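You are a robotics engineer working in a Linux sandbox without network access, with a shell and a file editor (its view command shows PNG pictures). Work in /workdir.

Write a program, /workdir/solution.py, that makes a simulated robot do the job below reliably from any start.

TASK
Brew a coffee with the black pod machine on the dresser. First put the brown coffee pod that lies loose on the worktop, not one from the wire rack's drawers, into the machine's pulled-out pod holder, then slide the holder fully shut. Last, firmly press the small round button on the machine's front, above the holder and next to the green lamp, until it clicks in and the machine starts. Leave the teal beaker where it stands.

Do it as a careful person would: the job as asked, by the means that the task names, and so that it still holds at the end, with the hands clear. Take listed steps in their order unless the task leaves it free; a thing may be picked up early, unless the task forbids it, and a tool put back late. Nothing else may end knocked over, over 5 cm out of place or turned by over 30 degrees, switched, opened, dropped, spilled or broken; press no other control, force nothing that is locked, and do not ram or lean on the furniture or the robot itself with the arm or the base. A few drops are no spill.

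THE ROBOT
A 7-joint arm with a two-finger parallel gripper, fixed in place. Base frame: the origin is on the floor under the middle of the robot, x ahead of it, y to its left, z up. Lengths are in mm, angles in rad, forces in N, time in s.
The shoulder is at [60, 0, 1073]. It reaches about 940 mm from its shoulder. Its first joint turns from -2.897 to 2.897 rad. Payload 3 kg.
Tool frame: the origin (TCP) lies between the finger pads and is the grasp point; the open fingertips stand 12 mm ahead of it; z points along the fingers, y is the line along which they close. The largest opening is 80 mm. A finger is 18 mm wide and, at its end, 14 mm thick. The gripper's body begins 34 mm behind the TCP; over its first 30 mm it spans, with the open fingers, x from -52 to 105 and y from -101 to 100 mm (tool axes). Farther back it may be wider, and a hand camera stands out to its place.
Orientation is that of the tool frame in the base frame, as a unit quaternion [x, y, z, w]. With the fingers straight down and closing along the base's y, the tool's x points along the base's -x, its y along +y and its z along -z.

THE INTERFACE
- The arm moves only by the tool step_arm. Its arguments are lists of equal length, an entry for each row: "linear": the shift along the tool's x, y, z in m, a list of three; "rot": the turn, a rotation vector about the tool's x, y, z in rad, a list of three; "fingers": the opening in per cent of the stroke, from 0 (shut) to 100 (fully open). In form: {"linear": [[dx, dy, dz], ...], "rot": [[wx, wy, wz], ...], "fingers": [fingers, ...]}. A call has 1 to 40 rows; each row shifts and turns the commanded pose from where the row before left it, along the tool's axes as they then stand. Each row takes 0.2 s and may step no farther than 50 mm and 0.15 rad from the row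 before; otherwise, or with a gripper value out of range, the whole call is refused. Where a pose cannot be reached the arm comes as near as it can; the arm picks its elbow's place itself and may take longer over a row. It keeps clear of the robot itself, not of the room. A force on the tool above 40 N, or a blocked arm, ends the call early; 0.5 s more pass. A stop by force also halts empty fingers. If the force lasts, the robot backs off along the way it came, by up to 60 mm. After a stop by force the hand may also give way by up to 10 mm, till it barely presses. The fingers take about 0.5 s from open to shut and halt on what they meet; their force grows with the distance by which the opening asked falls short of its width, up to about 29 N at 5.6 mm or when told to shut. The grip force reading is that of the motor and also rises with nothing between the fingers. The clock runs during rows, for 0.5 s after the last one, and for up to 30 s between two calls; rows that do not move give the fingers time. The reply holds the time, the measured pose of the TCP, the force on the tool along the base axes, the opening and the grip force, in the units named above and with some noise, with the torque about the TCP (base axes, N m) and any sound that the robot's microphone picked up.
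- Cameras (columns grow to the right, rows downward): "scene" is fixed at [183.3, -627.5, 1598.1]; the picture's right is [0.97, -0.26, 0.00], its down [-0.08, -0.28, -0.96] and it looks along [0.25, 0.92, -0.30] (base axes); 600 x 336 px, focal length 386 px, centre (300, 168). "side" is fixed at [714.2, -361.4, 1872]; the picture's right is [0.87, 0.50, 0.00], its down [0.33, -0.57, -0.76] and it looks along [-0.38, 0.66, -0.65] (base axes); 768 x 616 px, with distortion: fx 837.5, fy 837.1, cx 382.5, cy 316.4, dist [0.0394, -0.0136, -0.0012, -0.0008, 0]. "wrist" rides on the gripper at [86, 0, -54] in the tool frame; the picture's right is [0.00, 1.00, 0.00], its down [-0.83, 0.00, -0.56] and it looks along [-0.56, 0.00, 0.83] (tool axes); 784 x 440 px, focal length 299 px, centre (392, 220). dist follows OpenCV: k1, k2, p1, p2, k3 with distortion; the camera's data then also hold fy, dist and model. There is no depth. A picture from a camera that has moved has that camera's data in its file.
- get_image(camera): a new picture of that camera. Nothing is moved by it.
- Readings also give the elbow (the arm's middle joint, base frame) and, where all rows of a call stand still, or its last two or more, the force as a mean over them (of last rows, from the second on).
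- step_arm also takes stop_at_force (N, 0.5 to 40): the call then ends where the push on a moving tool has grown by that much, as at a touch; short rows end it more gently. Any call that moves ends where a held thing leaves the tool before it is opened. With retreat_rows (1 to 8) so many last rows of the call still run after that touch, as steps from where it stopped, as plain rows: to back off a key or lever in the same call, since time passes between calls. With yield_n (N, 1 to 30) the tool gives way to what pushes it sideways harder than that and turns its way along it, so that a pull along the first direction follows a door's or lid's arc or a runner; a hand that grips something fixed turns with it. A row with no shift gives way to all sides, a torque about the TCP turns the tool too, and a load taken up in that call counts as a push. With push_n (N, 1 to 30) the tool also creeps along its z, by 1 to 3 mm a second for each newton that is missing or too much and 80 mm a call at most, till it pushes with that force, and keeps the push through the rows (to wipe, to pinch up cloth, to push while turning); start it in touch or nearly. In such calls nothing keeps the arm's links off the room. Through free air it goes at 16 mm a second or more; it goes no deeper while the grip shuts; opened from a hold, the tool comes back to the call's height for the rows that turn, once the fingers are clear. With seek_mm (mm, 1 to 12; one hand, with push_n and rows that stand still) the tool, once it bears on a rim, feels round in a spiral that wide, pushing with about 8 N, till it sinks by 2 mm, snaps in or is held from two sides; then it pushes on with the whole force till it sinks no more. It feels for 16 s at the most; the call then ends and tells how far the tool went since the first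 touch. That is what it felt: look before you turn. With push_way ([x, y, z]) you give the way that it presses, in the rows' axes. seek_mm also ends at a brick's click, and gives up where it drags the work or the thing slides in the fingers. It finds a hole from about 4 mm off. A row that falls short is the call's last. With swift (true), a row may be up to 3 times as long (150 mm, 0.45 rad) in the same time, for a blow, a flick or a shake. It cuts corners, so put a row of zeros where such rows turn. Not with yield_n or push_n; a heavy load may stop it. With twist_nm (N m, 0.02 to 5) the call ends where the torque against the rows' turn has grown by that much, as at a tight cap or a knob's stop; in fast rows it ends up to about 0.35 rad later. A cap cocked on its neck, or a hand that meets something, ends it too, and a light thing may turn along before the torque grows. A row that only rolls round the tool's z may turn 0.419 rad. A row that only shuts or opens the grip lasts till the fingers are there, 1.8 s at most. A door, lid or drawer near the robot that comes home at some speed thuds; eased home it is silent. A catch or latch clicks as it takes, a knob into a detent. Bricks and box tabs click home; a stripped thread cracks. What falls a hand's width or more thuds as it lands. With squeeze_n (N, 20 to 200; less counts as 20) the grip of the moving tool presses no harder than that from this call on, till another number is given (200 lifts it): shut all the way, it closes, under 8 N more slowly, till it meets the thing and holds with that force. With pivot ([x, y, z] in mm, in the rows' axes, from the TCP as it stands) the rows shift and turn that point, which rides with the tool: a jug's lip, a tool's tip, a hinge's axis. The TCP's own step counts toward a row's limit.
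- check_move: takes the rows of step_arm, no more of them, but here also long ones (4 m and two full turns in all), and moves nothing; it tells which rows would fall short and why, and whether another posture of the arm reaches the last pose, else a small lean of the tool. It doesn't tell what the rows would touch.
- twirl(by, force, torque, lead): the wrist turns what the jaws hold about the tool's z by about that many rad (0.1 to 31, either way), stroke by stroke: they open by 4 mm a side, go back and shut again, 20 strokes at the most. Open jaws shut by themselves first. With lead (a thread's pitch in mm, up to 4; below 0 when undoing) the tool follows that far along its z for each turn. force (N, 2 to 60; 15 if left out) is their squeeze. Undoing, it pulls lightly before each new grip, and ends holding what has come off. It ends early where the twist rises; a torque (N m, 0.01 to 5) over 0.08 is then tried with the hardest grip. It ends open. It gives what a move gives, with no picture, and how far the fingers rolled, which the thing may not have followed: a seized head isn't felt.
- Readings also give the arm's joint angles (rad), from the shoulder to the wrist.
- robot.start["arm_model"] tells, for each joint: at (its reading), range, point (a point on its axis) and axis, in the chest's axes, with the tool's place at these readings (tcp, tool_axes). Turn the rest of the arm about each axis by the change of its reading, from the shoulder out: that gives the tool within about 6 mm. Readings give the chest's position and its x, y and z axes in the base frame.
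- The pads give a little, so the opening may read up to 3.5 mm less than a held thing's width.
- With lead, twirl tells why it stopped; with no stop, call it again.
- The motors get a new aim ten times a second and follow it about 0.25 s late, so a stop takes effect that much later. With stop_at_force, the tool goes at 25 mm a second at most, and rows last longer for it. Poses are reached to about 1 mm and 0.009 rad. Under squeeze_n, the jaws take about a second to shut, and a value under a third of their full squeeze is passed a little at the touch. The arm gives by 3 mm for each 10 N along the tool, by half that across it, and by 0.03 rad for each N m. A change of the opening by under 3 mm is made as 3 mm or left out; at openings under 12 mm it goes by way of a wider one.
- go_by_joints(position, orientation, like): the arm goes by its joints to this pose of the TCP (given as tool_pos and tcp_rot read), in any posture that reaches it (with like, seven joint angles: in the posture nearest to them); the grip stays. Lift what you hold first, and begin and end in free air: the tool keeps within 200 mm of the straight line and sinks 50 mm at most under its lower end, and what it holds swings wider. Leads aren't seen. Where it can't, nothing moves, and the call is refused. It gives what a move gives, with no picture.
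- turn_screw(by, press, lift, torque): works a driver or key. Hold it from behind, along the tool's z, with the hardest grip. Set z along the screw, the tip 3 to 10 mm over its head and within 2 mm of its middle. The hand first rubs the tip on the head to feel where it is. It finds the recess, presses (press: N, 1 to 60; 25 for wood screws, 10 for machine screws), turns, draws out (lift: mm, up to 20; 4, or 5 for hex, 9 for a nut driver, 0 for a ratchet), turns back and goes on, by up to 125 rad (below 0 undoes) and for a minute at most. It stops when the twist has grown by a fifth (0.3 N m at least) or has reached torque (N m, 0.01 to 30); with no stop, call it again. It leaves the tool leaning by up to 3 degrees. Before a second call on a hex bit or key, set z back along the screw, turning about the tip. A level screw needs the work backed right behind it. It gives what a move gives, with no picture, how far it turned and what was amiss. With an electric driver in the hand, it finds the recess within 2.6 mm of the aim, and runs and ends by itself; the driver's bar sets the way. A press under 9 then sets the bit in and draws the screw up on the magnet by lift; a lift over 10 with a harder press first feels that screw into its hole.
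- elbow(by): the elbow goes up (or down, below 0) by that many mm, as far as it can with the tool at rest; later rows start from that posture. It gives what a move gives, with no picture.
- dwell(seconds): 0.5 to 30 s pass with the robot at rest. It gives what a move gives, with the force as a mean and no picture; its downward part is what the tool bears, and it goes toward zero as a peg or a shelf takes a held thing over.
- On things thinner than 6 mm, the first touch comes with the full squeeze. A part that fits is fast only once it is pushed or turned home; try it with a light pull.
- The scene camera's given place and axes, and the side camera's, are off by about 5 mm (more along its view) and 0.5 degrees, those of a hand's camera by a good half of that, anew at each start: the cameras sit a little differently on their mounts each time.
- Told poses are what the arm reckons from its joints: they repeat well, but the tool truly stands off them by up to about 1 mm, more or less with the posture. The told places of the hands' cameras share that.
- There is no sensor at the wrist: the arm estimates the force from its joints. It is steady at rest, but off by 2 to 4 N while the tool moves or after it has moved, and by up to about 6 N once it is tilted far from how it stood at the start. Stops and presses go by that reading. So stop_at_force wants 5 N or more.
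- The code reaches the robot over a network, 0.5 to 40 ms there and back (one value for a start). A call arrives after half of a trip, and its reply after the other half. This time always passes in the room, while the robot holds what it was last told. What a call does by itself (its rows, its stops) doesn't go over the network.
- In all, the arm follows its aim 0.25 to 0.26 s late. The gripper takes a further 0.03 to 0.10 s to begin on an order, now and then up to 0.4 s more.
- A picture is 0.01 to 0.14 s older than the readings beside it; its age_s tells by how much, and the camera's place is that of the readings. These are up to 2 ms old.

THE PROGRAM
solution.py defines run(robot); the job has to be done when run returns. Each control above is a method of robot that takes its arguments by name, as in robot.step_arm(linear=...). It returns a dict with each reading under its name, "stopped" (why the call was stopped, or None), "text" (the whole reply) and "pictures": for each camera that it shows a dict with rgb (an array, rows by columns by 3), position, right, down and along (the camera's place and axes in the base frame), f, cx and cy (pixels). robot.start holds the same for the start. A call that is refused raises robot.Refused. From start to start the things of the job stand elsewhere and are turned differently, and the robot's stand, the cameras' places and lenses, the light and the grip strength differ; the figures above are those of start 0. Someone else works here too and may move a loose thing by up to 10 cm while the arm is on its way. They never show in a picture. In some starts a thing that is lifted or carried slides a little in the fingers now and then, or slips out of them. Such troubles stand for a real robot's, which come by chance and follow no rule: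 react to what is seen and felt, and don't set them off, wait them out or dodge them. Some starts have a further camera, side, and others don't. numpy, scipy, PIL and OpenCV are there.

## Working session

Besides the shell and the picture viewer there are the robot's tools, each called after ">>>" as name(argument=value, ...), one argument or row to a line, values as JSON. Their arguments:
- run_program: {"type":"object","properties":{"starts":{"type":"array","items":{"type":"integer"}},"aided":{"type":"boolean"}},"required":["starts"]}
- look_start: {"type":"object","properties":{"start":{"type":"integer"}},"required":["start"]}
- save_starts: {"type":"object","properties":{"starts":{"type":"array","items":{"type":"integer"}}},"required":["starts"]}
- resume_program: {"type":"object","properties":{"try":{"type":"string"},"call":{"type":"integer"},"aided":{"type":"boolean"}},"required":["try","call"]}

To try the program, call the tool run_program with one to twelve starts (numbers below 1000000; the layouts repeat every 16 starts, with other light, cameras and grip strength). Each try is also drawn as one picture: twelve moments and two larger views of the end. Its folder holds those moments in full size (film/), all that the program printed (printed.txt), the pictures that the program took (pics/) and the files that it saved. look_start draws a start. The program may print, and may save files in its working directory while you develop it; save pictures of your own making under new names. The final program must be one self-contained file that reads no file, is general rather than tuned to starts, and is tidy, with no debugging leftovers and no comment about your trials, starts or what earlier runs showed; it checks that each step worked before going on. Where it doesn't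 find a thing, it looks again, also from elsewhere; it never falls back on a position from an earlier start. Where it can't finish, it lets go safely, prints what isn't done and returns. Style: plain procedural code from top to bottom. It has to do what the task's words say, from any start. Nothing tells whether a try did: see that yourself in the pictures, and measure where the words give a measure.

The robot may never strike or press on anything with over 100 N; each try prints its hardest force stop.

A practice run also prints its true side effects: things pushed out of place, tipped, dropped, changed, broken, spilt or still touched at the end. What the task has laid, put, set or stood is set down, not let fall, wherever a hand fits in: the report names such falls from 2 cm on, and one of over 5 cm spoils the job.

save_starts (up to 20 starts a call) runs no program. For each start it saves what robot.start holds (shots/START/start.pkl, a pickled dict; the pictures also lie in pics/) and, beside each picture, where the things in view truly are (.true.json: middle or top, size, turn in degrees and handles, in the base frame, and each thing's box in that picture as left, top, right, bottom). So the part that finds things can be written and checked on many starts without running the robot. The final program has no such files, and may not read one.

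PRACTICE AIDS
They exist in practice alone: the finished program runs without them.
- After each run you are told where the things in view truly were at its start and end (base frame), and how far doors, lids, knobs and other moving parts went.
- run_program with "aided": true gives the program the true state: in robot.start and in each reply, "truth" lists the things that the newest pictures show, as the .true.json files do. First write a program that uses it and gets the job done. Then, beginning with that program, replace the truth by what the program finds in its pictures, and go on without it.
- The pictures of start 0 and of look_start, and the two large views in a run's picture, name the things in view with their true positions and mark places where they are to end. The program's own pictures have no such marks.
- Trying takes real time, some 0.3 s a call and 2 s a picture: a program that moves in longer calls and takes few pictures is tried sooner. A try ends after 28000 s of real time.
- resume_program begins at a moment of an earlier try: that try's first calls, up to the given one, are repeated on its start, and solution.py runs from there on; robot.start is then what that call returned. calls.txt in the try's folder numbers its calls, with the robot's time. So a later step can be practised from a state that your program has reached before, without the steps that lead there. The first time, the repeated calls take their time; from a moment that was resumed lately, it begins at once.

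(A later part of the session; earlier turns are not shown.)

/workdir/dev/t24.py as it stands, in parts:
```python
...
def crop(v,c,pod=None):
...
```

```bash
cd /workdir && cmp solution.py dev/good_v8.py && echo same && cat > dev/lamps.py <<'EOF'
import sys,glob
from PIL import Image, ImageDraw
dirs=sorted(glob.glob(f'runs/{sys.argv[1]}_start*'))
sheet=Image.new('RGB',(6*280,340*((len(dirs)+5)//6)))
for i,d in enumerate(dirs):
    im=Image.open(sorted(glob.glob(d+'/pics/*_wrist.png'))[-1]).convert('RGB').crop((252,60,532,400))
    ImageDraw.Draw(im).text((4,4),d.split('start')[-1],fill=(255,255,0))
    sheet.paste(im,(280*(i%6),340*(i//6)))
sheet.save('lamps.png')
EOF
python3 dev/lamps.py 058; for s in 5013 5016 5017; do awk '{printf "%s:%s%s ", $1,$2,substr($4,1,1)}' runs/058_start$s/calls.txt; echo; echo; done
```

```text
same
1:2.8s 2:2.8g 3:4.6s 4:6.3e 5:6.3g 6:7.1c 7:9.4s 8:10.8e 9:10.9g 10:10.9c 11:12.6s 12:12.6g 13:12.7c 14:14.2s 15:14.2g 16:14.9c 17:17.2s 18:17.2g 19:19.0c 20:19.1c 21:19.1c 22:19.1c 23:19.2c 24:19.2c 25:19.3c 26:19.4c 27:19.4c 28:19.5c 29:19.5c 30:19.6c 31:19.6c 32:19.7c 33:19.7c 34:19.8c 35:19.8c 36:19.9c 37:19.9c 38:20.0c 39:20.0c 40:20.1c 41:20.1c 42:20.2c 43:20.3c 44:20.3c 45:20.4c 46:20.4c 47:20.5c 48:20.5c 49:20.6c 50:20.6c 51:24.6s 52:24.6g 53:25.2c 54:26.4s 55:26.4g 56:29.1s 57:31.2s 58:32.5s 59:34.2s 60:34.3c 61:34.3c 62:36.5s 63:36.5c 64:36.5c 65:36.5c 66:36.5c 67:41.9s 68:41.9g 69:43.0s 70:44.8s 71:47.5s 72:48.6s 73:50.1s 74:50.1g 75:51.5s 76:53.0s 77:54.3s 78:55.2s 79:59.5s 80:63.1s 81:65.0s 82:66.3s 83:67.8s 84:67.8c 85:69.4s 86:69.4g 87:69.4c 88:71.2s 89:71.2g 90:71.2c 91:72.8s 92:72.8g 93:74.6s 94:76.1s 95:77.4s 96:79.8s 97:81.3s 98:82.8s 99:82.8g 100:82.8c 101:84.4s 

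1:3.4s 2:3.4g 3:5.3s 4:6.8e 5:6.8g 6:7.5c 7:9.2s 8:9.3g 9:9.3c 10:11.1s 11:11.1g 12:11.2c 13:12.7s 14:12.8g 15:13.4c 16:15.8s 17:15.8g 18:17.8c 19:17.9c 20:21.9s 21:21.9g 22:22.6c 23:23.8s 24:23.8g 25:26.5s 26:28.6s 27:30.0s 28:31.8s 29:31.8c 30:31.9c 31:34.1s 32:34.1c 33:34.2c 34:34.2c 35:34.2c 36:34.3c 37:36.3s 38:38.0s 39:38.1c 40:38.2c 41:38.3c 42:40.3s 43:40.4c 44:40.5c 45:40.6c 46:42.9s 47:43.0c 48:43.2c 49:43.3c 50:44.4s 51:44.5c 52:44.7c 53:44.8c 54:48.8s 55:48.9c 56:48.9c 57:51.1s 58:51.1g 59:51.2c 60:52.9s 61:53.0g 62:53.0c 63:54.6s 64:54.6g 65:55.0c 66:57.4s 67:57.4g 68:58.9c 69:58.9c 70:62.3s 71:62.4g 72:63.1c 73:64.2s 74:64.3g 75:67.0s 76:69.1s 77:70.7s 78:72.4s 79:72.5c 80:72.5c 81:73.7s 82:73.7c 83:73.8c 84:73.8c 85:73.9c 86:73.9c 87:79.2s 88:79.3g 89:80.5s 90:82.2s 91:85.2s 92:86.4s 93:88.0s 94:88.0g 95:89.5s 96:91.1s 97:92.4s 98:93.4s 99:97.7s 100:101.5s 101:103.4s 102:104.8s 103:106.5s 104:106.6c 105:108.1s 106:108.2g 107:108.2c 108:110.0s 109:110.0g 110:110.1c 111:111.7s 112:111.7g 113:114.0s 114:115.5s 115:116.8s 116:119.0s 117:120.5s 118:122.1s 119:122.1g 120:122.2c 121:123.8s 

1:2.8s 2:2.8g 3:4.7s 4:5.9e 5:5.9g 6:6.6c 7:8.4s 8:8.4g 9:8.4c 10:10.2s 11:10.2g 12:10.2c 13:11.8s 14:11.8g 15:12.5c 16:14.9s 17:14.9g 18:16.6c 19:16.7c 20:20.3s 21:20.3g 22:20.9c 23:22.1s 24:22.1g 25:24.7c 26:24.7c 27:26.1s 28:27.2s 29:27.3c 30:27.4c 31:27.4c 32:28.9s 33:29.0c 34:29.1c 35:29.1c 36:30.5s 37:30.6c 38:30.8c 39:30.8c 40:31.9s 41:32.0c 42:32.1c 43:32.2c 44:35.7s 45:35.8c 46:35.8c 47:38.0s 48:38.0g 49:38.0c 50:39.8s 51:40.6e 52:40.6g 53:40.7c 54:42.2s 55:42.2g 56:42.5c 57:44.9s 58:44.9g 59:45.9c 60:46.0c 61:49.8s 62:49.8g 63:50.4c 64:51.5s 65:51.6g 66:54.2s 67:56.3s 68:57.6s 69:59.4s 70:59.4c 71:59.4c 72:61.0s 73:61.0c 74:61.0c 75:61.0c 76:61.0c 77:61.1c 78:61.1c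 79:61.1c 80:61.1c 81:66.5s 82:66.5g 83:67.7s 84:69.4s 85:72.2s 86:73.3s 87:74.8s 88:74.8g 89:76.4s 90:77.9s 91:79.3s 92:80.2s 93:84.5s 94:87.8s 95:89.8s 96:90.9s 97:92.6s 98:92.7c 99:94.2s 100:94.2g 101:94.3c 102:96.0s 103:96.0g 104:96.1c 105:97.6s 106:97.6g 107:99.5s 108:101.0s 109:102.5s 110:104.7s 111:106.2s 112:107.7s 113:107.8g 114:107.8c 115:109.3s 
```

View /workdir/lamps.png

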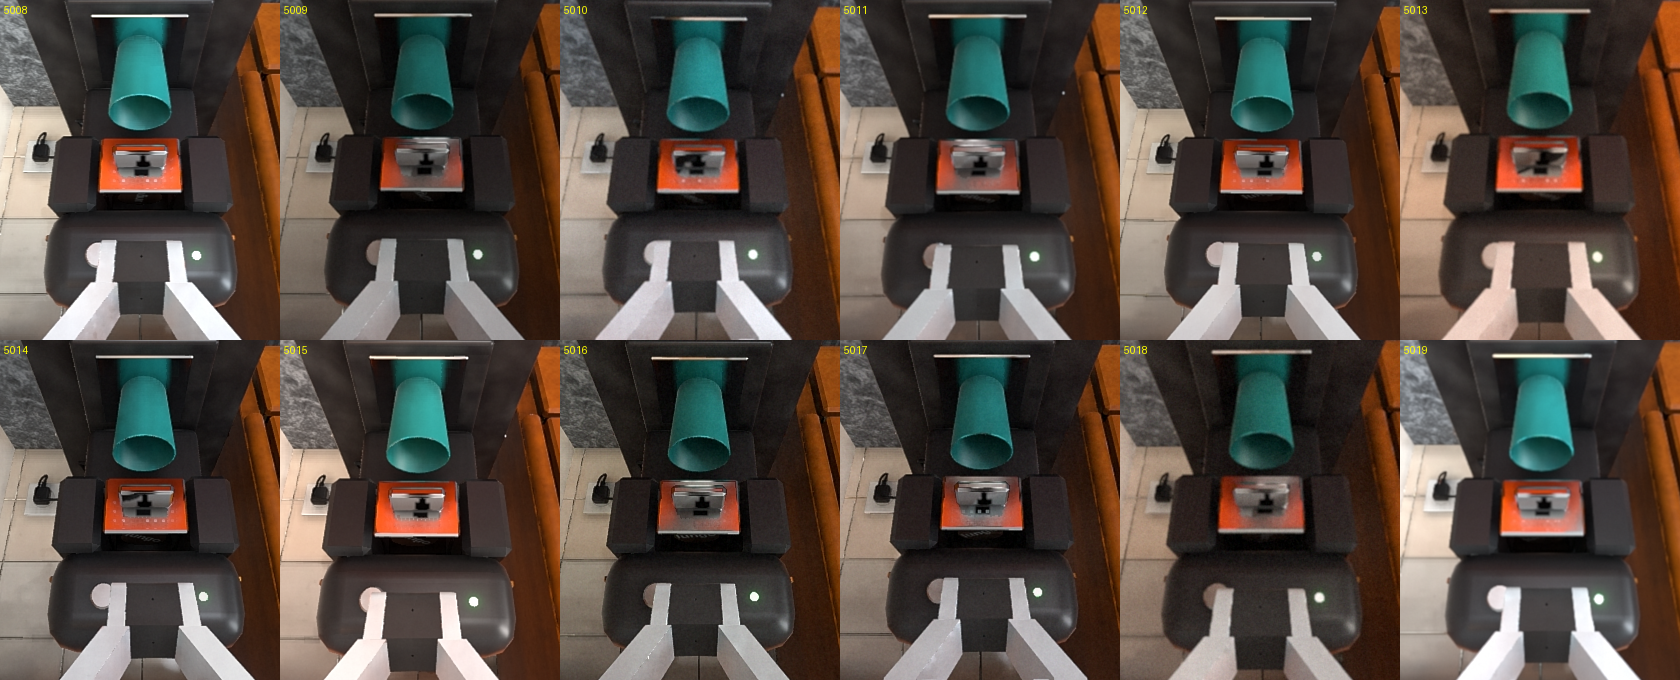

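>>> run_program(
  starts=[5020,5021,5022,5023,5024,5025,5026,5027,5036,5037,5038,5039],
)

```text
start 5020: the program ran to its end; ended at 144 s after 238 calls; force stops 0; side effects: coffee pod h7 on the floor; picture: runs/059_start5020/film.png
truly, at the start (base frame, mm): coffee pod middle [109.0, 791.0, 925.0], turned -18.0 degrees; coffee machine holder top [499.0, 528.0, 1256.0], turned -135.0 degrees; pod holder middle [490.0, 519.0, 1268.0], slid to 85.0 (shut 0.0, open 85.0); coffee button middle [550.0, 536.0, 1344.0], slid to -0.0 (shut 0.0, open 3.0)
truly, at the end (base frame, mm): coffee pod middle [299.0, -451.0, 15.0], turned 75.0 degrees; coffee machine holder top [499.0, 528.0, 1256.0], turned -135.0 degrees; pod holder middle [490.0, 519.0, 1268.0], slid to 85.0 (shut 0.0, open 85.0); coffee button middle [550.0, 536.0, 1344.0], slid to -0.0 (shut 0.0, open 3.0); espresso beaker middle [558.0, 587.0, 1154.0], turned -135.0 degrees; pod coffee machine middle [636.0, 665.0, 1235.0], turned -45.0 degrees; coffee pod middle [537.0, 566.0, 1022.0], turned -135.0 degrees; coffee pod middle [587.0, 516.0, 1022.0], turned -135.0 degrees
truly, parts that move: pod holder slides from 0 (shut) to 85 (open) mm: 85 at the start, 85 to 85 on the way, 85 at the end; coffee button slides from 0 (shut) to 3 (open) mm: -0 at the start, -0 to -0 on the way, -0 at the end; upper pod drawer slides from 0 (shut) to 200 (open) mm: 0 at the start, 0 to 0 on the way, 0 at the end; battery drawer slides from 0 (shut) to 394 (open) mm: 0 at the start, 0 to 0 on the way, 0 at the end; clothes peg drawer slides from 0 (shut) to 205 (open) mm: 0 at the start, 0 to 0 on the way, 0 at the end; tea light drawer slides from 0 (shut) to 205 (open) mm: 0 at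 the start, 0 to 0 on the way, 0 at the end; lower pod drawer slides from 0 (shut) to 200 (open) mm: 0 at the start, 0 to 0 on the way, 0 at the end
Not done: the pod isn't in the holder, the holder isn't shut and the machine isn't started.

start 5021: the program ran to its end; ended at 83 s after 71 calls; force stops 0; side effects: none; picture: runs/059_start5021/film.png
truly, at the start (base frame, mm): coffee pod middle [765.0, 288.0, 925.0], turned -28.0 degrees; coffee machine holder top [528.0, -75.0, 1256.0], turned 135.0 degrees; pod holder middle [519.0, -66.0, 1268.0], slid to 85.0 (shut 0.0, open 85.0); coffee button middle [536.0, -126.0, 1344.0], slid to -0.0 (shut 0.0, open 3.0); mug middle [537.0, -418.0, 1536.0], turned -131.0 degrees; mug middle [633.0, -319.0, 1536.0], turned -138.0 degrees; pod coffee machine middle [665.0, -212.0, 1235.0], turned -135.0 degrees; espresso beaker middle [587.0, -134.0, 1154.0], turned 135.0 degrees; mug middle [732.0, -223.0, 1536.0], turned -129.0 degrees
truly, at the end (base frame, mm): coffee pod middle [586.0, -132.0, 1271.0], turned -59.0 degrees; coffee machine holder top [588.0, -135.0, 1256.0], turned 135.0 degrees; pod holder middle [579.0, -126.0, 1268.0], slid to 0.0 (shut 0.0, open 85.0); coffee button middle [536.0, -126.0, 1344.0], slid to -0.0 (shut 0.0, open 3.0); espresso beaker middle [587.0, -134.0, 1154.0], turned 135.0 degrees; pod coffee machine middle [665.0, -212.0, 1235.0], turned -135.0 degrees; mug middle [732.0, -223.0, 1536.0], turned -129.0 degrees; mug middle [633.0, -319.0, 1536.0], turned -138.0 degrees; coffee pod middle [566.0, -113.0, 1022.0], turned 135.0 degrees; coffee pod middle [516.0, -163.0, 1022.0], turned 135.0 degrees
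truly, parts that move: pod holder slides from 0 (shut) to 85 (open) mm: 85 at the start, -0 to 85 on the way, 0 at the end; coffee button slides from 0 (shut) to 3 (open) mm: -0 at the start, -0 to 3 on the way, -0 at the end; upper pod drawer slides from 0 (shut) to 200 (open) mm: 0 at the start, 0 to 0 on the way, 0 at the end; battery drawer slides from 0 (shut) to 394 (open) mm: 0 at the start, 0 to 0 on the way, 0 at the end; tea light drawer slides from 0 (shut) to 205 (open) mm: 0 at the start, 0 to 0 on the way, 0 at the end; clothes peg drawer slides from 0 (shut) to 205 (open) mm: 0 at the start, 0 to 0 on the way, 0 at the end
The coffee is brewing.

start 5022: the program ran to its end; ended at 85 s after 79 calls; force stops 0; side effects: none; picture: runs/059_start5022/film.png
truly, at the start (base frame, mm): coffee pod middle [673.0, -486.0, 925.0], turned 102.0 degrees; coffee machine holder top [370.0, -476.0, 1256.0], turned 90.0 degrees; pod holder middle [370.0, -464.0, 1268.0], slid to 85.0 (shut 0.0, open 85.0); coffee button middle [340.0, -517.0, 1344.0], slid to -0.0 (shut 0.0, open 3.0); mug middle [135.0, -725.0, 1536.0], turned -176.0 degrees
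truly, at the end (base frame, mm): coffee pod middle [369.0, -556.0, 1271.0], turned 76.0 degrees; coffee machine holder top [370.0, -561.0, 1256.0], turned 90.0 degrees; pod holder middle [370.0, -549.0, 1268.0], slid to 0.0 (shut 0.0, open 85.0); coffee button middle [340.0, -518.0, 1344.0], slid to -0.0 (shut 0.0, open 3.0); espresso beaker middle [370.0, -560.0, 1154.0], turned 90.0 degrees; pod coffee machine middle [370.0, -670.0, 1235.0], turned -180.0 degrees; mug middle [410.0, -726.0, 1536.0], turned -174.0 degrees; mug middle [272.0, -723.0, 1536.0], turned 177.0 degrees; coffee pod middle [370.0, -530.0, 1022.0], turned 90.0 degrees; coffee pod middle [300.0, -530.0, 1022.0], turned 90.0 degrees
truly, parts that move: pod holder slides from 0 (shut) to 85 (open) mm: 85 at the start, -0 to 85 on the way, 0 at the end; coffee button slides from 0 (shut) to 3 (open) mm: -0 at the start, -0 to 3 on the way, -0 at the end; upper pod drawer slides from 0 (shut) to 200 (open) mm: 0 at the start, 0 to 0 on the way, 0 at the end; tea light drawer slides from 0 (shut) to 205 (open) mm: 0 at the start, 0 to 0 on the way, 0 at the end; battery drawer slides from 0 (shut) to 394 (open) mm: 0 at the start, 0 to 0 on the way, 0 at the end
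The coffee is brewing.

start 5023: the program ran to its end; ended at 79 s after 73 calls; force stops 0; side effects: none; picture: runs/059_start5023/film.png
truly, at the start (base frame, mm): coffee pod middle [721.0, 254.0, 925.0], turned -39.0 degrees; coffee machine holder top [726.0, -30.0, 1256.0], turned 180.0 degrees; pod holder middle [714.0, -30.0, 1268.0], slid to 85.0 (shut 0.0, open 85.0); coffee button middle [767.0, -60.0, 1344.0], slid to -0.0 (shut 0.0, open 3.0)
truly, at the end (base frame, mm): coffee pod middle [803.0, -31.0, 1271.0], turned -41.0 degrees; coffee machine holder top [811.0, -30.0, 1256.0], turned -180.0 degrees; pod holder middle [799.0, -30.0, 1268.0], slid to 0.0 (shut 0.0, open 85.0); coffee button middle [768.0, -60.0, 1344.0], slid to -0.0 (shut 0.0, open 3.0); espresso beaker middle [810.0, -30.0, 1154.0], turned -180.0 degrees; pod coffee machine middle [920.0, -30.0, 1235.0], turned -90.0 degrees; mug middle [976.0, 10.0, 1536.0], turned -84.0 degrees; coffee pod middle [780.0, -30.0, 1022.0], turned -180.0 degrees; coffee pod middle [780.0, -100.0, 1022.0], turned -180.0 degrees
truly, parts that move: pod holder slides from 0 (shut) to 85 (open) mm: 85 at the start, -0 to 85 on the way, 0 at the end; coffee button slides from 0 (shut) to 3 (open) mm: -0 at the start, -0 to 3 on the way, -0 at the end; upper pod drawer slides from 0 (shut) to 200 (open) mm: 0 at the start, 0 to 0 on the way, 0 at the end; tea light drawer slides from 0 (shut) to 205 (open) mm: 0 at the start, 0 to 0 on the way, 0 at the end; battery drawer slides from 0 (shut) to 394 (open) mm: 0 at the start, 0 to 0 on the way, 0 at the end; lower pod drawer slides from 0 (shut) to 200 (open) mm: 0 at the start, 0 to 0 on the way, 0 at the end; clothes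 peg drawer slides from 0 (shut) to 205 (open) mm: 0 at the start, 0 to 0 on the way, 0 at the end
The coffee is brewing.

start 5024: the program ran to its end; ended at 81 s after 71 calls; force stops 0; side effects: none; picture: runs/059_start5024/film.png
truly, at the start (base frame, mm): coffee pod middle [401.0, 282.0, 925.0], turned 118.0 degrees; coffee machine holder top [570.0, 103.0, 1256.0], turned -135.0 degrees; pod holder middle [561.0, 95.0, 1268.0], slid to 85.0 (shut 0.0, open 85.0); coffee button middle [620.0, 111.0, 1344.0], slid to -0.0 (shut 0.0, open 3.0)
truly, at the end (base frame, mm): coffee pod middle [635.0, 166.0, 1271.0], turned 57.0 degrees; coffee machine holder top [630.0, 163.0, 1256.0], turned -135.0 degrees; pod holder middle [621.0, 155.0, 1268.0], slid to 0.0 (shut 0.0, open 85.0); coffee button middle [621.0, 112.0, 1344.0], slid to -0.0 (shut 0.0, open 3.0); espresso beaker middle [629.0, 163.0, 1154.0], turned -135.0 degrees; pod coffee machine middle [707.0, 241.0, 1235.0], turned -45.0 degrees; mug middle [718.0, 308.0, 1536.0], turned -39.0 degrees; mug middle [814.0, 209.0, 1536.0], turned -48.0 degrees; coffee pod middle [608.0, 142.0, 1022.0], turned -135.0 degrees; coffee pod middle [658.0, 92.0, 1022.0], turned -135.0 degrees
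truly, parts that move: pod holder slides from 0 (shut) to 85 (open) mm: 85 at the start, -0 to 85 on the way, 0 at the end; coffee button slides from 0 (shut) to 3 (open) mm: -0 at the start, -0 to 3 on the way, -0 at the end; right china cupboard door turns from 0 (shut) to 100 (open) degrees: 0 at the start, 0 to 0 on the way, 0 at the end; upper pod drawer slides from 0 (shut) to 200 (open) mm: 0 at the start, 0 to 0 on the way, 0 at the end; tea light drawer slides from 0 (shut) to 205 (open) mm: 0 at the start, 0 to 0 on the way, 0 at the end; battery drawer slides from 0 (shut) to 394 (open) mm: 0 at the start, 0 to 0 on the way, 0 at the end; lower pod drawer slides from 0 (shut) to 200 (open) mm: 0 at the start, 0 to 0 on the way, 0 at the end
The coffee is brewing.

start 5025: the program ran to its end; ended at 81 s after 69 calls; force stops 0; side effects: none; picture: runs/059_start5025/film.png
truly, at the start (base frame, mm): coffee pod middle [617.0, 444.0, 925.0], turned -134.0 degrees; coffee machine holder top [676.0, -30.0, 1256.0], turned 180.0 degrees; pod holder middle [664.0, -30.0, 1268.0], slid to 85.0 (shut 0.0, open 85.0); coffee button middle [717.0, -60.0, 1344.0], slid to -0.0 (shut 0.0, open 3.0)
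truly, at the end (base frame, mm): coffee pod middle [759.0, -30.0, 1271.0], turned -160.0 degrees; coffee machine holder top [761.0, -30.0, 1256.0], turned 180.0 degrees; pod holder middle [749.0, -30.0, 1268.0], slid to 0.0 (shut 0.0, open 85.0); coffee button middle [718.0, -60.0, 1344.0], slid to -0.0 (shut 0.0, open 3.0); espresso beaker middle [760.0, -30.0, 1154.0], turned 180.0 degrees; pod coffee machine middle [870.0, -30.0, 1235.0], turned -90.0 degrees; mug middle [926.0, 10.0, 1536.0], turned -84.0 degrees; mug middle [923.0, -129.0, 1536.0], turned -93.0 degrees; coffee pod middle [730.0, -30.0, 1022.0], turned 180.0 degrees; coffee pod middle [730.0, -100.0, 1022.0], turned 180.0 degrees
truly, parts that move: pod holder slides from 0 (shut) to 85 (open) mm: 85 at the start, -0 to 85 on the way, 0 at the end; coffee button slides from 0 (shut) to 3 (open) mm: -0 at the start, -0 to 3 on the way, -0 at the end; upper pod drawer slides from 0 (shut) to 200 (open) mm: 0 at the start, 0 to 0 on the way, 0 at the end; battery drawer slides from 0 (shut) to 394 (open) mm: 0 at the start, 0 to 0 on the way, 0 at the end; clothes peg drawer slides from 0 (shut) to 205 (open) mm: 0 at the start, 0 to 0 on the way, 0 at the end; tea light drawer slides from 0 (shut) to 205 (open) mm: 0 at the start, 0 to 0 on the way, 0 at the end; lower pod drawer slides from 0 (shut) to 200 (open) mm: 0 at the start, 0 to 0 on the way, 0 at the end
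The coffee is brewing.

start 5026: the program ran to its end; ended at 81 s after 70 calls; force stops 0; side effects: none; picture: runs/059_start5026/film.png
truly, at the start (base frame, mm): coffee pod middle [318.0, 722.0, 925.0], turned 69.0 degrees; coffee machine holder top [426.0, 320.0, 1256.0], turned 180.0 degrees; pod holder middle [414.0, 320.0, 1268.0], slid to 85.0 (shut 0.0, open 85.0); coffee button middle [468.0, 290.0, 1344.0], slid to -0.0 (shut 0.0, open 3.0); mug middle [673.0, 221.0, 1536.0], turned -93.0 degrees; mug middle [675.0, 84.0, 1536.0], turned -86.0 degrees; pod coffee machine middle [620.0, 320.0, 1235.0], turned -90.0 degrees; espresso beaker middle [510.0, 320.0, 1154.0], turned 180.0 degrees; mug middle [676.0, 360.0, 1536.0], turned -84.0 degrees
truly, at the end (base frame, mm): coffee pod middle [513.0, 319.0, 1271.0], turned 39.0 degrees; coffee machine holder top [511.0, 320.0, 1256.0], turned 180.0 degrees; pod holder middle [499.0, 320.0, 1268.0], slid to 0.0 (shut 0.0, open 85.0); coffee button middle [468.0, 290.0, 1344.0], slid to -0.0 (shut 0.0, open 3.0); espresso beaker middle [510.0, 320.0, 1154.0], turned 180.0 degrees; pod coffee machine middle [620.0, 320.0, 1235.0], turned -90.0 degrees; mug middle [676.0, 360.0, 1536.0], turned -84.0 degrees; mug middle [673.0, 221.0, 1536.0], turned -93.0 degrees; coffee pod middle [480.0, 320.0, 1022.0], turned 180.0 degrees; coffee pod middle [480.0, 250.0, 1022.0], turned 180.0 degrees
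truly, parts that move: pod holder slides from 0 (shut) to 85 (open) mm: 85 at the start, -0 to 85 on the way, 0 at the end; coffee button slides from 0 (shut) to 3 (open) mm: -0 at the start, -0 to 3 on the way, -0 at the end; upper pod drawer slides from 0 (shut) to 200 (open) mm: 0 at the start, 0 to 0 on the way, 0 at the end; battery drawer slides from 0 (shut) to 394 (open) mm: 0 at the start, 0 to 0 on the way, 0 at the end; tea light drawer slides from 0 (shut) to 205 (open) mm: 0 at the start, 0 to 0 on the way, 0 at the end; clothes peg drawer slides from 0 (shut) to 205 (open) mm: 0 at the start, 0 to 0 on the way, 0 at the end
The coffee is brewing.

start 5027: the program ran to its end; ended at 98 s after 87 calls; force stops 0; side effects: none; picture: runs/059_start5027/film.png
truly, at the start (base frame, mm): coffee pod middle [652.0, 304.0, 925.0], turned -119.0 degrees; coffee machine holder top [726.0, 20.0, 1256.0], turned 180.0 degrees; pod holder middle [714.0, 20.0, 1268.0], slid to 85.0 (shut 0.0, open 85.0); coffee button middle [767.0, -10.0, 1344.0], slid to -0.0 (shut 0.0, open 3.0)
truly, at the end (base frame, mm): coffee pod middle [822.0, 16.0, 1271.0], turned -39.0 degrees; coffee machine holder top [811.0, 20.0, 1256.0], turned -180.0 degrees; pod holder middle [799.0, 20.0, 1268.0], slid to 0.0 (shut 0.0, open 85.0); coffee button middle [768.0, -10.0, 1344.0], slid to -0.0 (shut 0.0, open 3.0); espresso beaker middle [810.0, 20.0, 1154.0], turned -180.0 degrees; pod coffee machine middle [920.0, 20.0, 1235.0], turned -90.0 degrees; mug middle [976.0, 60.0, 1536.0], turned -84.0 degrees; mug middle [973.0, -78.0, 1536.0], turned -93.0 degrees; coffee pod middle [780.0, 20.0, 1022.0], turned -180.0 degrees; coffee pod middle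 [780.0, -50.0, 1022.0], turned -180.0 degrees
truly, parts that move: pod holder slides from 0 (shut) to 85 (open) mm: 85 at the start, -0 to 85 on the way, 0 at the end; coffee button slides from 0 (shut) to 3 (open) mm: -0 at the start, -0 to 3 on the way, -0 at the end; tea light drawer slides from 0 (shut) to 205 (open) mm: 0 at the start, 0 to 0 on the way, 0 at the end; battery drawer slides from 0 (shut) to 394 (open) mm: 0 at the start, 0 to 0 on the way, 0 at the end; upper pod drawer slides from 0 (shut) to 200 (open) mm: 0 at the start, 0 to 0 on the way, 0 at the end; lower pod drawer slides from 0 (shut) to 200 (open) mm: 0 at the start, 0 to 0 on the way, 0 at the end
The coffee is brewing.

start 5036: the program ran to its end; ended at 81 s after 106 calls; force stops 0; side effects: none; picture: runs/059_start5036/film.png
truly, at the start (base frame, mm): coffee pod middle [109.0, 791.0, 925.0], turned -18.0 degrees; coffee machine holder top [499.0, 528.0, 1256.0], turned -135.0 degrees; pod holder middle [490.0, 519.0, 1268.0], slid to 85.0 (shut 0.0, open 85.0); coffee button middle [550.0, 536.0, 1344.0], slid to -0.0 (shut 0.0, open 3.0)
truly, at the end (base frame, mm): coffee pod middle [567.0, 594.0, 1271.0], turned -37.0 degrees; coffee machine holder top [559.0, 588.0, 1256.0], turned -135.0 degrees; pod holder middle [551.0, 579.0, 1268.0], slid to 0.0 (shut 0.0, open 85.0); coffee button middle [550.0, 536.0, 1344.0], slid to -0.0 (shut 0.0, open 3.0); espresso beaker middle [559.0, 587.0, 1154.0], turned -135.0 degrees; pod coffee machine middle [636.0, 665.0, 1235.0], turned -45.0 degrees; mug middle [648.0, 732.0, 1536.0], turned -39.0 degrees; mug middle [743.0, 633.0, 1536.0], turned -48.0 degrees; coffee pod middle [537.0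, 566.0, 1022.0], turned -135.0 degrees; coffee pod middle [587.0, 516.0, 1022.0], turned -135.0 degrees
truly, parts that move: pod holder slides from 0 (shut) to 85 (open) mm: 85 at the start, -0 to 85 on the way, 0 at the end; coffee button slides from 0 (shut) to 3 (open) mm: -0 at the start, -0 to 3 on the way, -0 at the end; upper pod drawer slides from 0 (shut) to 200 (open) mm: 0 at the start, 0 to 0 on the way, 0 at the end; battery drawer slides from 0 (shut) to 394 (open) mm: 0 at the start, 0 to 0 on the way, 0 at the end; clothes peg drawer slides from 0 (shut) to 205 (open) mm: 0 at the start, 0 to 0 on the way, 0 at the end; tea light drawer slides from 0 (shut) to 205 (open) mm: 0 at the start, 0 to 0 on the way, 0 at the end; lower pod drawer slides from 0 (shut) to 200 (open) mm: 0 at the start, 0 to 0 on the way, 0 at the end
The coffee is brewing.

start 5037: the program ran to its end; ended at 81 s after 71 calls; force stops 0; side effects: none; picture: runs/059_start5037/film.png
truly, at the start (base frame, mm): coffee pod middle [765.0, 288.0, 925.0], turned -28.0 degrees; coffee machine holder top [528.0, -75.0, 1256.0], turned 135.0 degrees; pod holder middle [519.0, -66.0, 1268.0], slid to 85.0 (shut 0.0, open 85.0); coffee button middle [536.0, -125.0, 1344.0], slid to -0.0 (shut 0.0, open 3.0); mug middle [633.0, -319.0, 1536.0], turned -138.0 degrees; pod coffee machine middle [665.0, -212.0, 1235.0], turned -135.0 degrees; espresso beaker middle [587.0, -134.0, 1154.0], turned 135.0 degrees; mug middle [537.0, -418.0, 1536.0], turned -131.0 degrees; mug middle [732.0, -223.0, 1536.0], turned -129.0 degrees
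truly, at the end (base frame, mm): coffee pod middle [592.0, -137.0, 1271.0], turned -63.0 degrees; coffee machine holder top [588.0, -135.0, 1256.0], turned 135.0 degrees; pod holder middle [579.0, -126.0, 1268.0], slid to 0.0 (shut 0.0, open 85.0); coffee button middle [536.0, -126.0, 1344.0], slid to -0.0 (shut 0.0, open 3.0); espresso beaker middle [587.0, -134.0, 1154.0], turned 135.0 degrees; pod coffee machine middle [665.0, -212.0, 1235.0], turned -135.0 degrees; mug middle [732.0, -223.0, 1536.0], turned -129.0 degrees; mug middle [633.0, -319.0, 1536.0], turned -138.0 degrees; coffee pod middle [566.0, -113.0, 1022.0], turned 135.0 degrees; coffee pod middle [516.0, -163.0, 1022.0], turned 135.0 degrees
truly, parts that move: pod holder slides from 0 (shut) to 85 (open) mm: 85 at the start, -0 to 85 on the way, 0 at the end; coffee button slides from 0 (shut) to 3 (open) mm: -0 at the start, -0 to 3 on the way, -0 at the end; upper pod drawer slides from 0 (shut) to 200 (open) mm: 0 at the start, 0 to 0 on the way, 0 at the end; battery drawer slides from 0 (shut) to 394 (open) mm: 0 at the start, 0 to 0 on the way, 0 at the end; tea light drawer slides from 0 (shut) to 205 (open) mm: 0 at the start, 0 to 0 on the way, 0 at the end; clothes peg drawer slides from 0 (shut) to 205 (open) mm: 0 at the start, 0 to 0 on the way, 0 at the end; lower pod drawer slides from 0 (shut) to 200 (open) mm: 0 at the start, 0 to 0 on the way, 0 at the end
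The coffee is brewing.

start 5038: the program ran to its end; ended at 82 s after 75 calls; force stops 0; side effects: none; picture: runs/059_start5038/film.png
truly, at the start (base frame, mm): coffee pod middle [673.0, -486.0, 925.0], turned 102.0 degrees; coffee machine holder top [370.0, -476.0, 1256.0], turned 90.0 degrees; pod holder middle [370.0, -463.0, 1268.0], slid to 85.0 (shut 0.0, open 85.0); coffee button middle [340.0, -517.0, 1344.0], slid to -0.0 (shut 0.0, open 3.0); mug middle [135.0, -725.0, 1536.0], turned -176.0 degrees; mug middle [272.0, -723.0, 1536.0], turned 177.0 degrees
truly, at the end (base frame, mm): coffee pod middle [367.0, -559.0, 1271.0], turned 75.0 degrees; coffee machine holder top [370.0, -561.0, 1256.0], turned 90.0 degrees; pod holder middle [370.0, -548.0, 1268.0], slid to 0.0 (shut 0.0, open 85.0); coffee button middle [340.0, -517.0, 1344.0], slid to -0.0 (shut 0.0, open 3.0); espresso beaker middle [370.0, -560.0, 1154.0], turned 90.0 degrees; pod coffee machine middle [370.0, -670.0, 1235.0], turned -180.0 degrees; mug middle [410.0, -726.0, 1536.0], turned -174.0 degrees; mug middle [272.0, -723.0, 1536.0], turned 177.0 degrees; coffee pod middle [370.0, -530.0, 1022.0], turned 90.0 degrees; coffee pod middle [300.0, -530.0, 1022.0], turned 90.0 degrees
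truly, parts that move: pod holder slides from 0 (shut) to 85 (open) mm: 85 at the start, -0 to 85 on the way, 0 at the end; coffee button slides from 0 (shut) to 3 (open) mm: -0 at the start, -0 to 3 on the way, -0 at the end; upper pod drawer slides from 0 (shut) to 200 (open) mm: 0 at the start, 0 to 0 on the way, 0 at the end; tea light drawer slides from 0 (shut) to 205 (open) mm: 0 at the start, 0 to 0 on the way, 0 at the end; battery drawer slides from 0 (shut) to 394 (open) mm: 0 at the start, 0 to 0 on the way, 0 at the end; lower pod drawer slides from 0 (shut) to 200 (open) mm: 0 at the start, 0 to 0 on the way, 0 at the end
The coffee is brewing.

start 5039: the program ran to its end; ended at 80 s after 74 calls; force stops 0; side effects: none; picture: runs/059_start5039/film.png
truly, at the start (base frame, mm): coffee pod middle [721.0, 254.0, 925.0], turned -39.0 degrees; coffee machine holder top [726.0, -30.0, 1256.0], turned 180.0 degrees; pod holder middle [714.0, -30.0, 1268.0], slid to 85.0 (shut 0.0, open 85.0); coffee button middle [767.0, -60.0, 1344.0], slid to -0.0 (shut 0.0, open 3.0)
truly, at the end (base frame, mm): coffee pod middle [809.0, -30.0, 1271.0], turned -48.0 degrees; coffee machine holder top [811.0, -30.0, 1256.0], turned 180.0 degrees; pod holder middle [799.0, -30.0, 1268.0], slid to 0.0 (shut 0.0, open 85.0); coffee button middle [768.0, -60.0, 1344.0], slid to -0.0 (shut 0.0, open 3.0); espresso beaker middle [810.0, -30.0, 1154.0], turned 180.0 degrees; pod coffee machine middle [920.0, -30.0, 1235.0], turned -90.0 degrees; mug middle [976.0, 10.0, 1536.0], turned -84.0 degrees; mug middle [973.0, -129.0, 1536.0], turned -93.0 degrees; coffee pod middle [780.0, -30.0, 1022.0], turned 180.0 degrees; coffee pod middle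 [780.0, -100.0, 1022.0], turned 180.0 degrees
truly, parts that move: pod holder slides from 0 (shut) to 85 (open) mm: 85 at the start, -0 to 85 on the way, 0 at the end; coffee button slides from 0 (shut) to 3 (open) mm: -0 at the start, -0 to 3 on the way, -0 at the end; upper pod drawer slides from 0 (shut) to 200 (open) mm: 0 at the start, 0 to 0 on the way, 0 at the end; tea light drawer slides from 0 (shut) to 205 (open) mm: 0 at the start, 0 to 0 on the way, 0 at the end; battery drawer slides from 0 (shut) to 394 (open) mm: 0 at the start, 0 to 0 on the way, 0 at the end; lower pod drawer slides from 0 (shut) to 200 (open) mm: 0 at the start, 0 to 0 on the way, 0 at the end
The coffee is brewing.
```

```bash
cd /workdir && python3 dev/lamps.py 059; awk '{printf "%s:%s%s ", $1,$2,substr($4,1,1)}' runs/059_start5020/calls.txt | cut -c1-1300; echo; awk '{printf "%s:%s%s ", $1,$2,substr($4,1,1)}' runs/059_start5027/calls.txt; echo; ls runs/059_start5020/pics | grep png | tr '\n' ' '; cat dev/mont.py
```

```text
1:3.0s 2:3.0g 3:4.8s 4:6.0e 5:6.0g 6:6.6c 7:8.6s 8:8.6g 9:8.6c 10:10.3s 11:10.3g 12:10.4c 13:11.9s 14:11.9g 15:12.5c 16:14.8s 17:14.8g 18:16.7c 19:16.8c 20:16.8c 21:16.9c 22:16.9c 23:16.9c 24:17.0c 25:17.0c 26:17.1c 27:17.1c 28:17.2c 29:17.2c 30:17.2c 31:17.3c 32:17.3c 33:17.4c 34:17.4c 35:17.4c 36:17.5c 37:17.5c 38:17.6c 39:17.6c 40:17.7c 41:17.7c 42:17.8c 43:17.8c 44:17.8c 45:17.9c 46:17.9c 47:18.0c 48:18.0c 49:18.0c 50:21.8s 51:21.8g 52:22.4c 53:23.5s 54:23.5g 55:25.9s 56:28.0s 57:29.3s 58:31.0s 59:31.0c 60:31.0c 61:33.2s 62:33.2c 63:33.2c 64:33.2c 65:33.2c 66:33.2c 67:33.2c 68:33.2c 69:33.2c 70:33.2c 71:33.2c 72:33.3c 73:36.5s 74:38.1s 75:38.1c 76:38.1c 77:40.2s 78:40.2g 79:40.3c 80:42.0s 81:42.0g 82:42.0c 83:43.5s 84:43.5g 85:43.8c 86:46.1s 87:46.1g 88:46.4c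 89:48.3s 90:48.3g 91:48.6c 92:48.6c 93:48.6c 94:51.0s 95:51.0g 96:51.2c 97:51.2c 98:51.2c 99:51.3c 100:51.3c 101:53.6s 102:53.6g 103:53.9c 104:56.4s 105:56.4g 106:56.6c 107:59.1s 108:59.2g 109:60.4s 110:60.4c 111:60.5c 112:63.2s 113:63.2g 114:63.2c 115:65.0s 116:65.0g 117:65.0c 118:66.5s 119:66.5g 120:66.8c 121:68.1s 122:68.1g 123:68.2c 124:70.7s 125:70.7g 126:70.9c 127:72.8s 128:72.9g 129:73.1c 130:73.1c 131:73.2c 132:75.5s 133:75.5g 134:75.7c 135:75.7c 136:75.8c 137:75.8c 138:75.8c 139:78.1s 140:78.1g 141:78.4c 142:81.

1:3.2s 2:3.2g 3:5.0s 4:6.1e 5:6.1g 6:6.8c 7:8.5s 8:8.5g 9:8.6c 10:10.3s 11:10.3g 12:10.3c 13:11.9s 14:11.9g 15:12.4c 16:14.8s 17:14.8g 18:16.7c 19:16.7c 20:19.9s 21:19.9g 22:20.5c 23:21.6s 24:21.6g 25:24.1c 26:24.2c 27:25.9s 28:25.9g 29:29.5c 30:29.5c 31:31.4s 32:31.4g 33:34.6c 34:35.8s 35:35.8g 36:40.4s 37:42.6s 38:44.1s 39:45.8s 40:45.8c 41:45.9c 42:47.4s 43:48.5s 44:50.2s 45:50.2c 46:50.3c 47:50.3c 48:50.3c 49:50.3c 50:50.3c 51:50.3c 52:50.3c 53:55.6s 54:55.7g 55:56.8s 56:58.5s 57:61.5s 58:62.6s 59:64.1s 60:64.1g 61:65.7s 62:67.2s 63:68.5s 64:69.4s 65:73.8s 66:77.3s 67:79.2s 68:80.3s 69:81.8s 70:81.8c 71:83.4s 72:83.4g 73:83.4c 74:85.2s 75:85.2g 76:85.2c 77:86.7s 78:86.7g 79:88.5s 80:90.0s 81:91.3s 82:93.6s 83:95.2s 84:96.7s 85:96.7g 86:96.7c 87:98.3s 
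000_scene.png 000_side.png 000_wrist.png 002_wrist.png 006_wrist.png 009_wrist.png 012_wrist.png 016_wrist.png 019_wrist.png 054_wrist.png 058_wrist.png 085_wrist.png 088_wrist.png 091_wrist.png 095_wrist.png 098_wrist.png 103_wrist.png 111_wrist.png 115_wrist.png 118_wrist.png 124_wrist.png 127_wrist.png 130_wrist.png 133_wrist.png 137_wrist.png 140_wrist.png 145_wrist.png 153_wrist.png 157_wrist.png 160_wrist.png 166_wrist.png 169_wrist.png 172_wrist.png 176_wrist.png 179_wrist.png 182_wrist.png 188_wrist.png 195_wrist.png 199_wrist.png 202_wrist.png 208_wrist.png 211_wrist.png 215_wrist.png 218_wrist.png 221_wrist.png 225_wrist.png 230_wrist.png 237_wrist.png 241_wrist.png 244_wrist.png 249_wrist.png 253_wrist.png 256_wrist.png 259_wrist.png import sys, cv2, numpy as np
d=sys.argv[1]; names=sys.argv[2:]
ims=[]
for n in names:
    im=cv2.imread(f"{d}/pics/{int(n):03d}_wrist.png")
    im=cv2.resize(im,None,fx=0.62,fy=0.62,interpolation=cv2.INTER_AREA)
    cv2.putText(im,n,(5,20),0,0.7,(0,255,255),2); ims.append(im)
while len(ims)%3: ims.append(np.zeros_like(ims[0]))
cv2.imwrite("c1.png",np.vstack([np.hstack(ims[i:i+3]) for i in range(0,len(ims),3)]))
```

View /workdir/lamps.png

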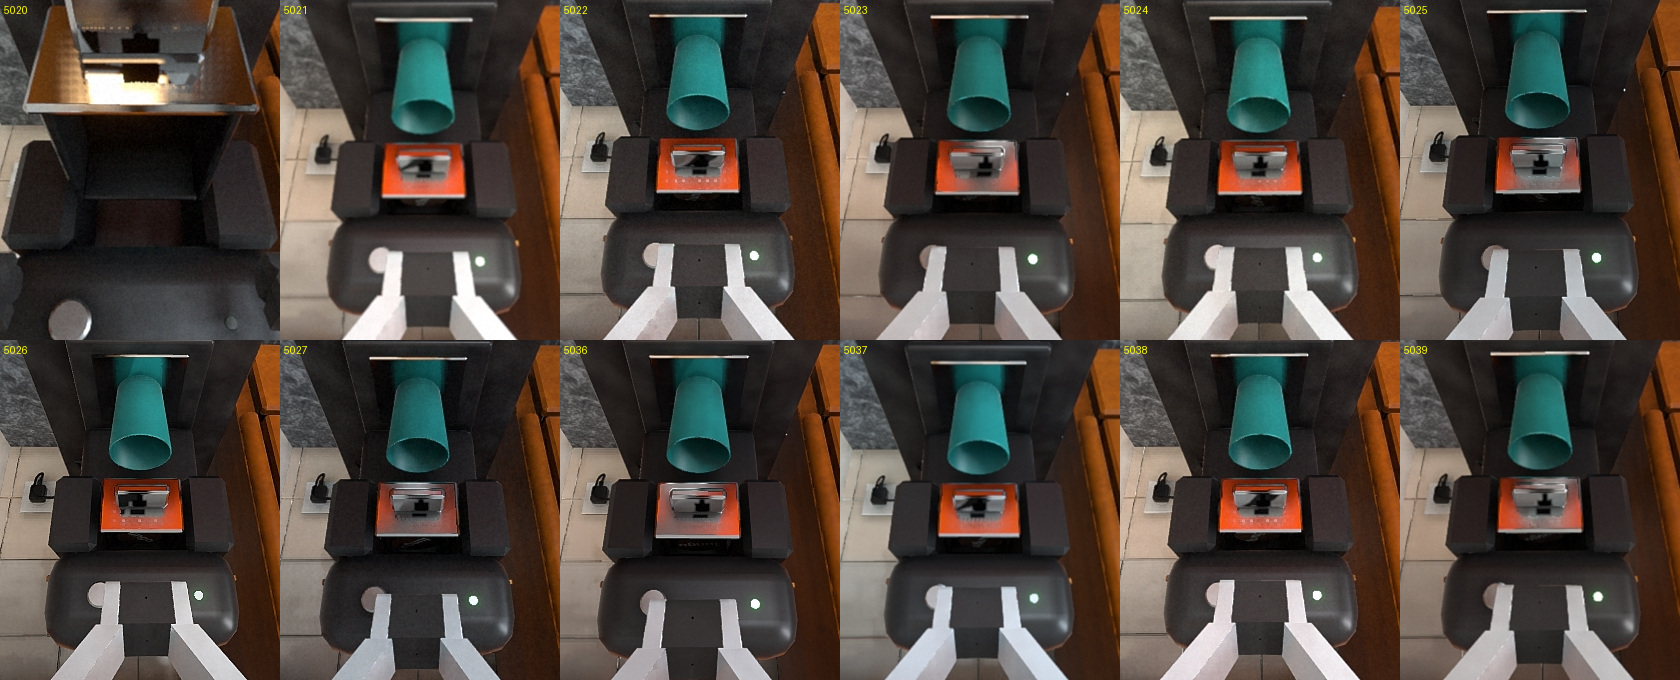

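View /workdir/runs/059_start5020/film.png

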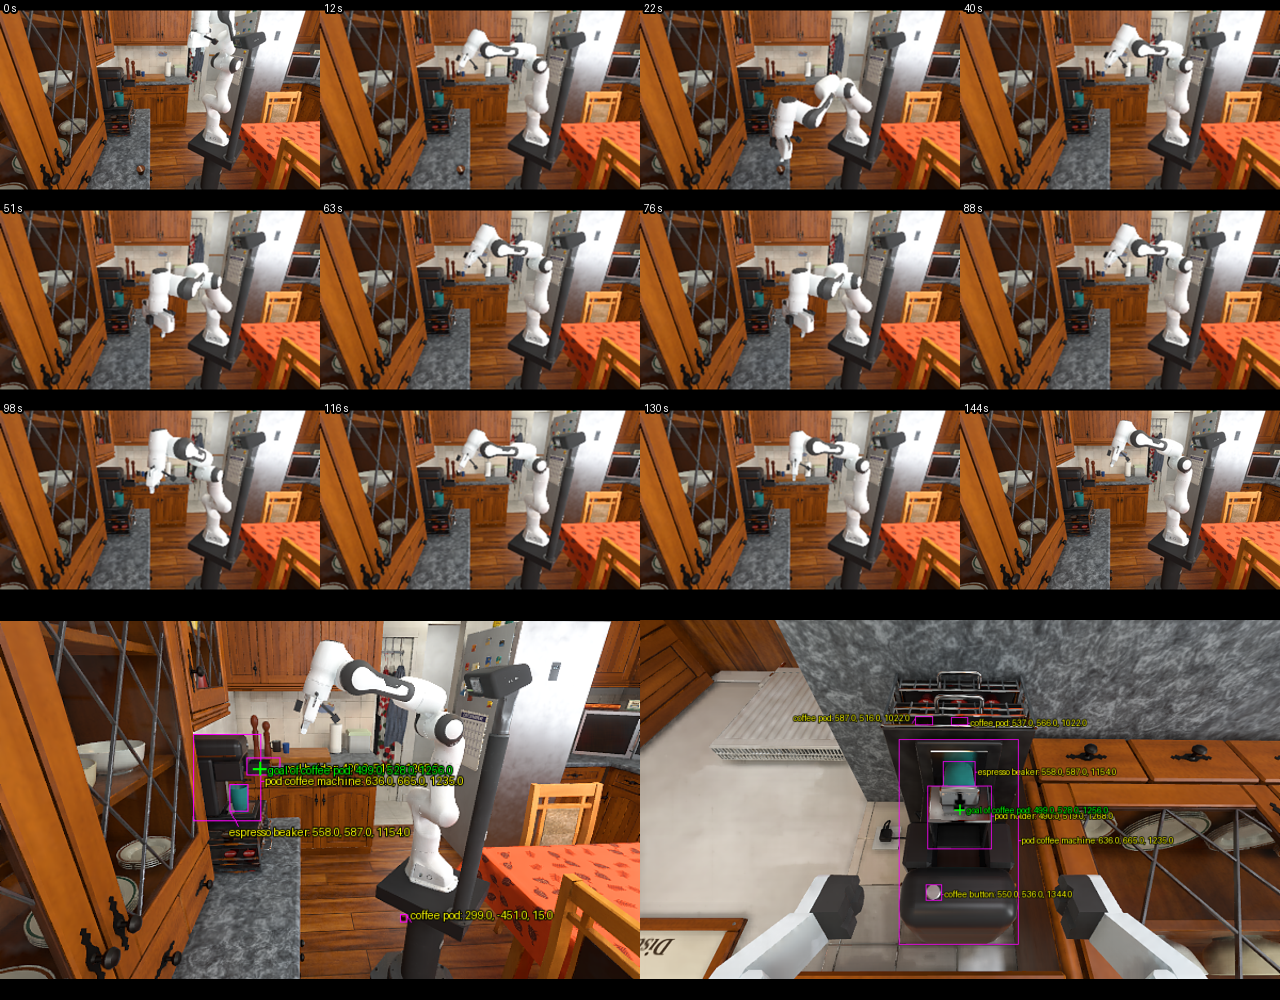

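```bash
cd /workdir && cmp solution.py runs/059_start5039/solution.py && cmp solution.py runs/058_start5008/solution.py && echo "identical to tested file" && python3 - <<'EOF'
import ast,re
src=open('solution.py').read(); tree=ast.parse(src)
defined=set()
for n in tree.body:
    if isinstance(n,ast.FunctionDef): defined.add(n.name)
    elif isinstance(n,ast.Assign): defined|={x.id for t in n.targets for x in ast.walk(t) if isinstance(x,ast.Name)}
    elif isinstance(n,(ast.Import,ast.ImportFrom)): defined|={a.asname or a.name for a in n.names}
used={n.id for n in ast.walk(tree) if isinstance(n,ast.Name) and isinstance(n.ctx,ast.Load)}
print('unused:',defined-used)
print('suspect:',re.findall(r'DBG|truth|\bopen\(|pickle|imwrite|sleep',src))
print('lines',src.count('\n'),'longest',max(map(len,src.split('\n'))))
EOF
grep -n "print(" solution.py; for d in runs/058_start* runs/059_start*; do echo -n "${d##*start}:$(wc -l < $d/calls.txt) "; done
```

```text
identical to tested file
unused: {'run'}
suspect: []
lines 996 longest 120
986:        print("Not done: the machine wasn't found, so pod, holder and button are as they were.")
989:        print("Not done: the pod isn't in the holder, the holder isn't shut and the machine isn't started.")
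991:        print("Not done: the holder isn't shut and the machine isn't started.")
993:        print("Not done: the machine isn't started.")
995:        print("The coffee is brewing.")
5008:74 5009:70 5010:71 5011:72 5012:74 5013:101 5014:73 5015:72 5016:121 5017:115 5018:72 5019:74 5020:238 5021:71 5022:79 5023:73 5024:71 5025:69 5026:70 5027:87 5036:106 5037:71 5038:75 5039:74 
```

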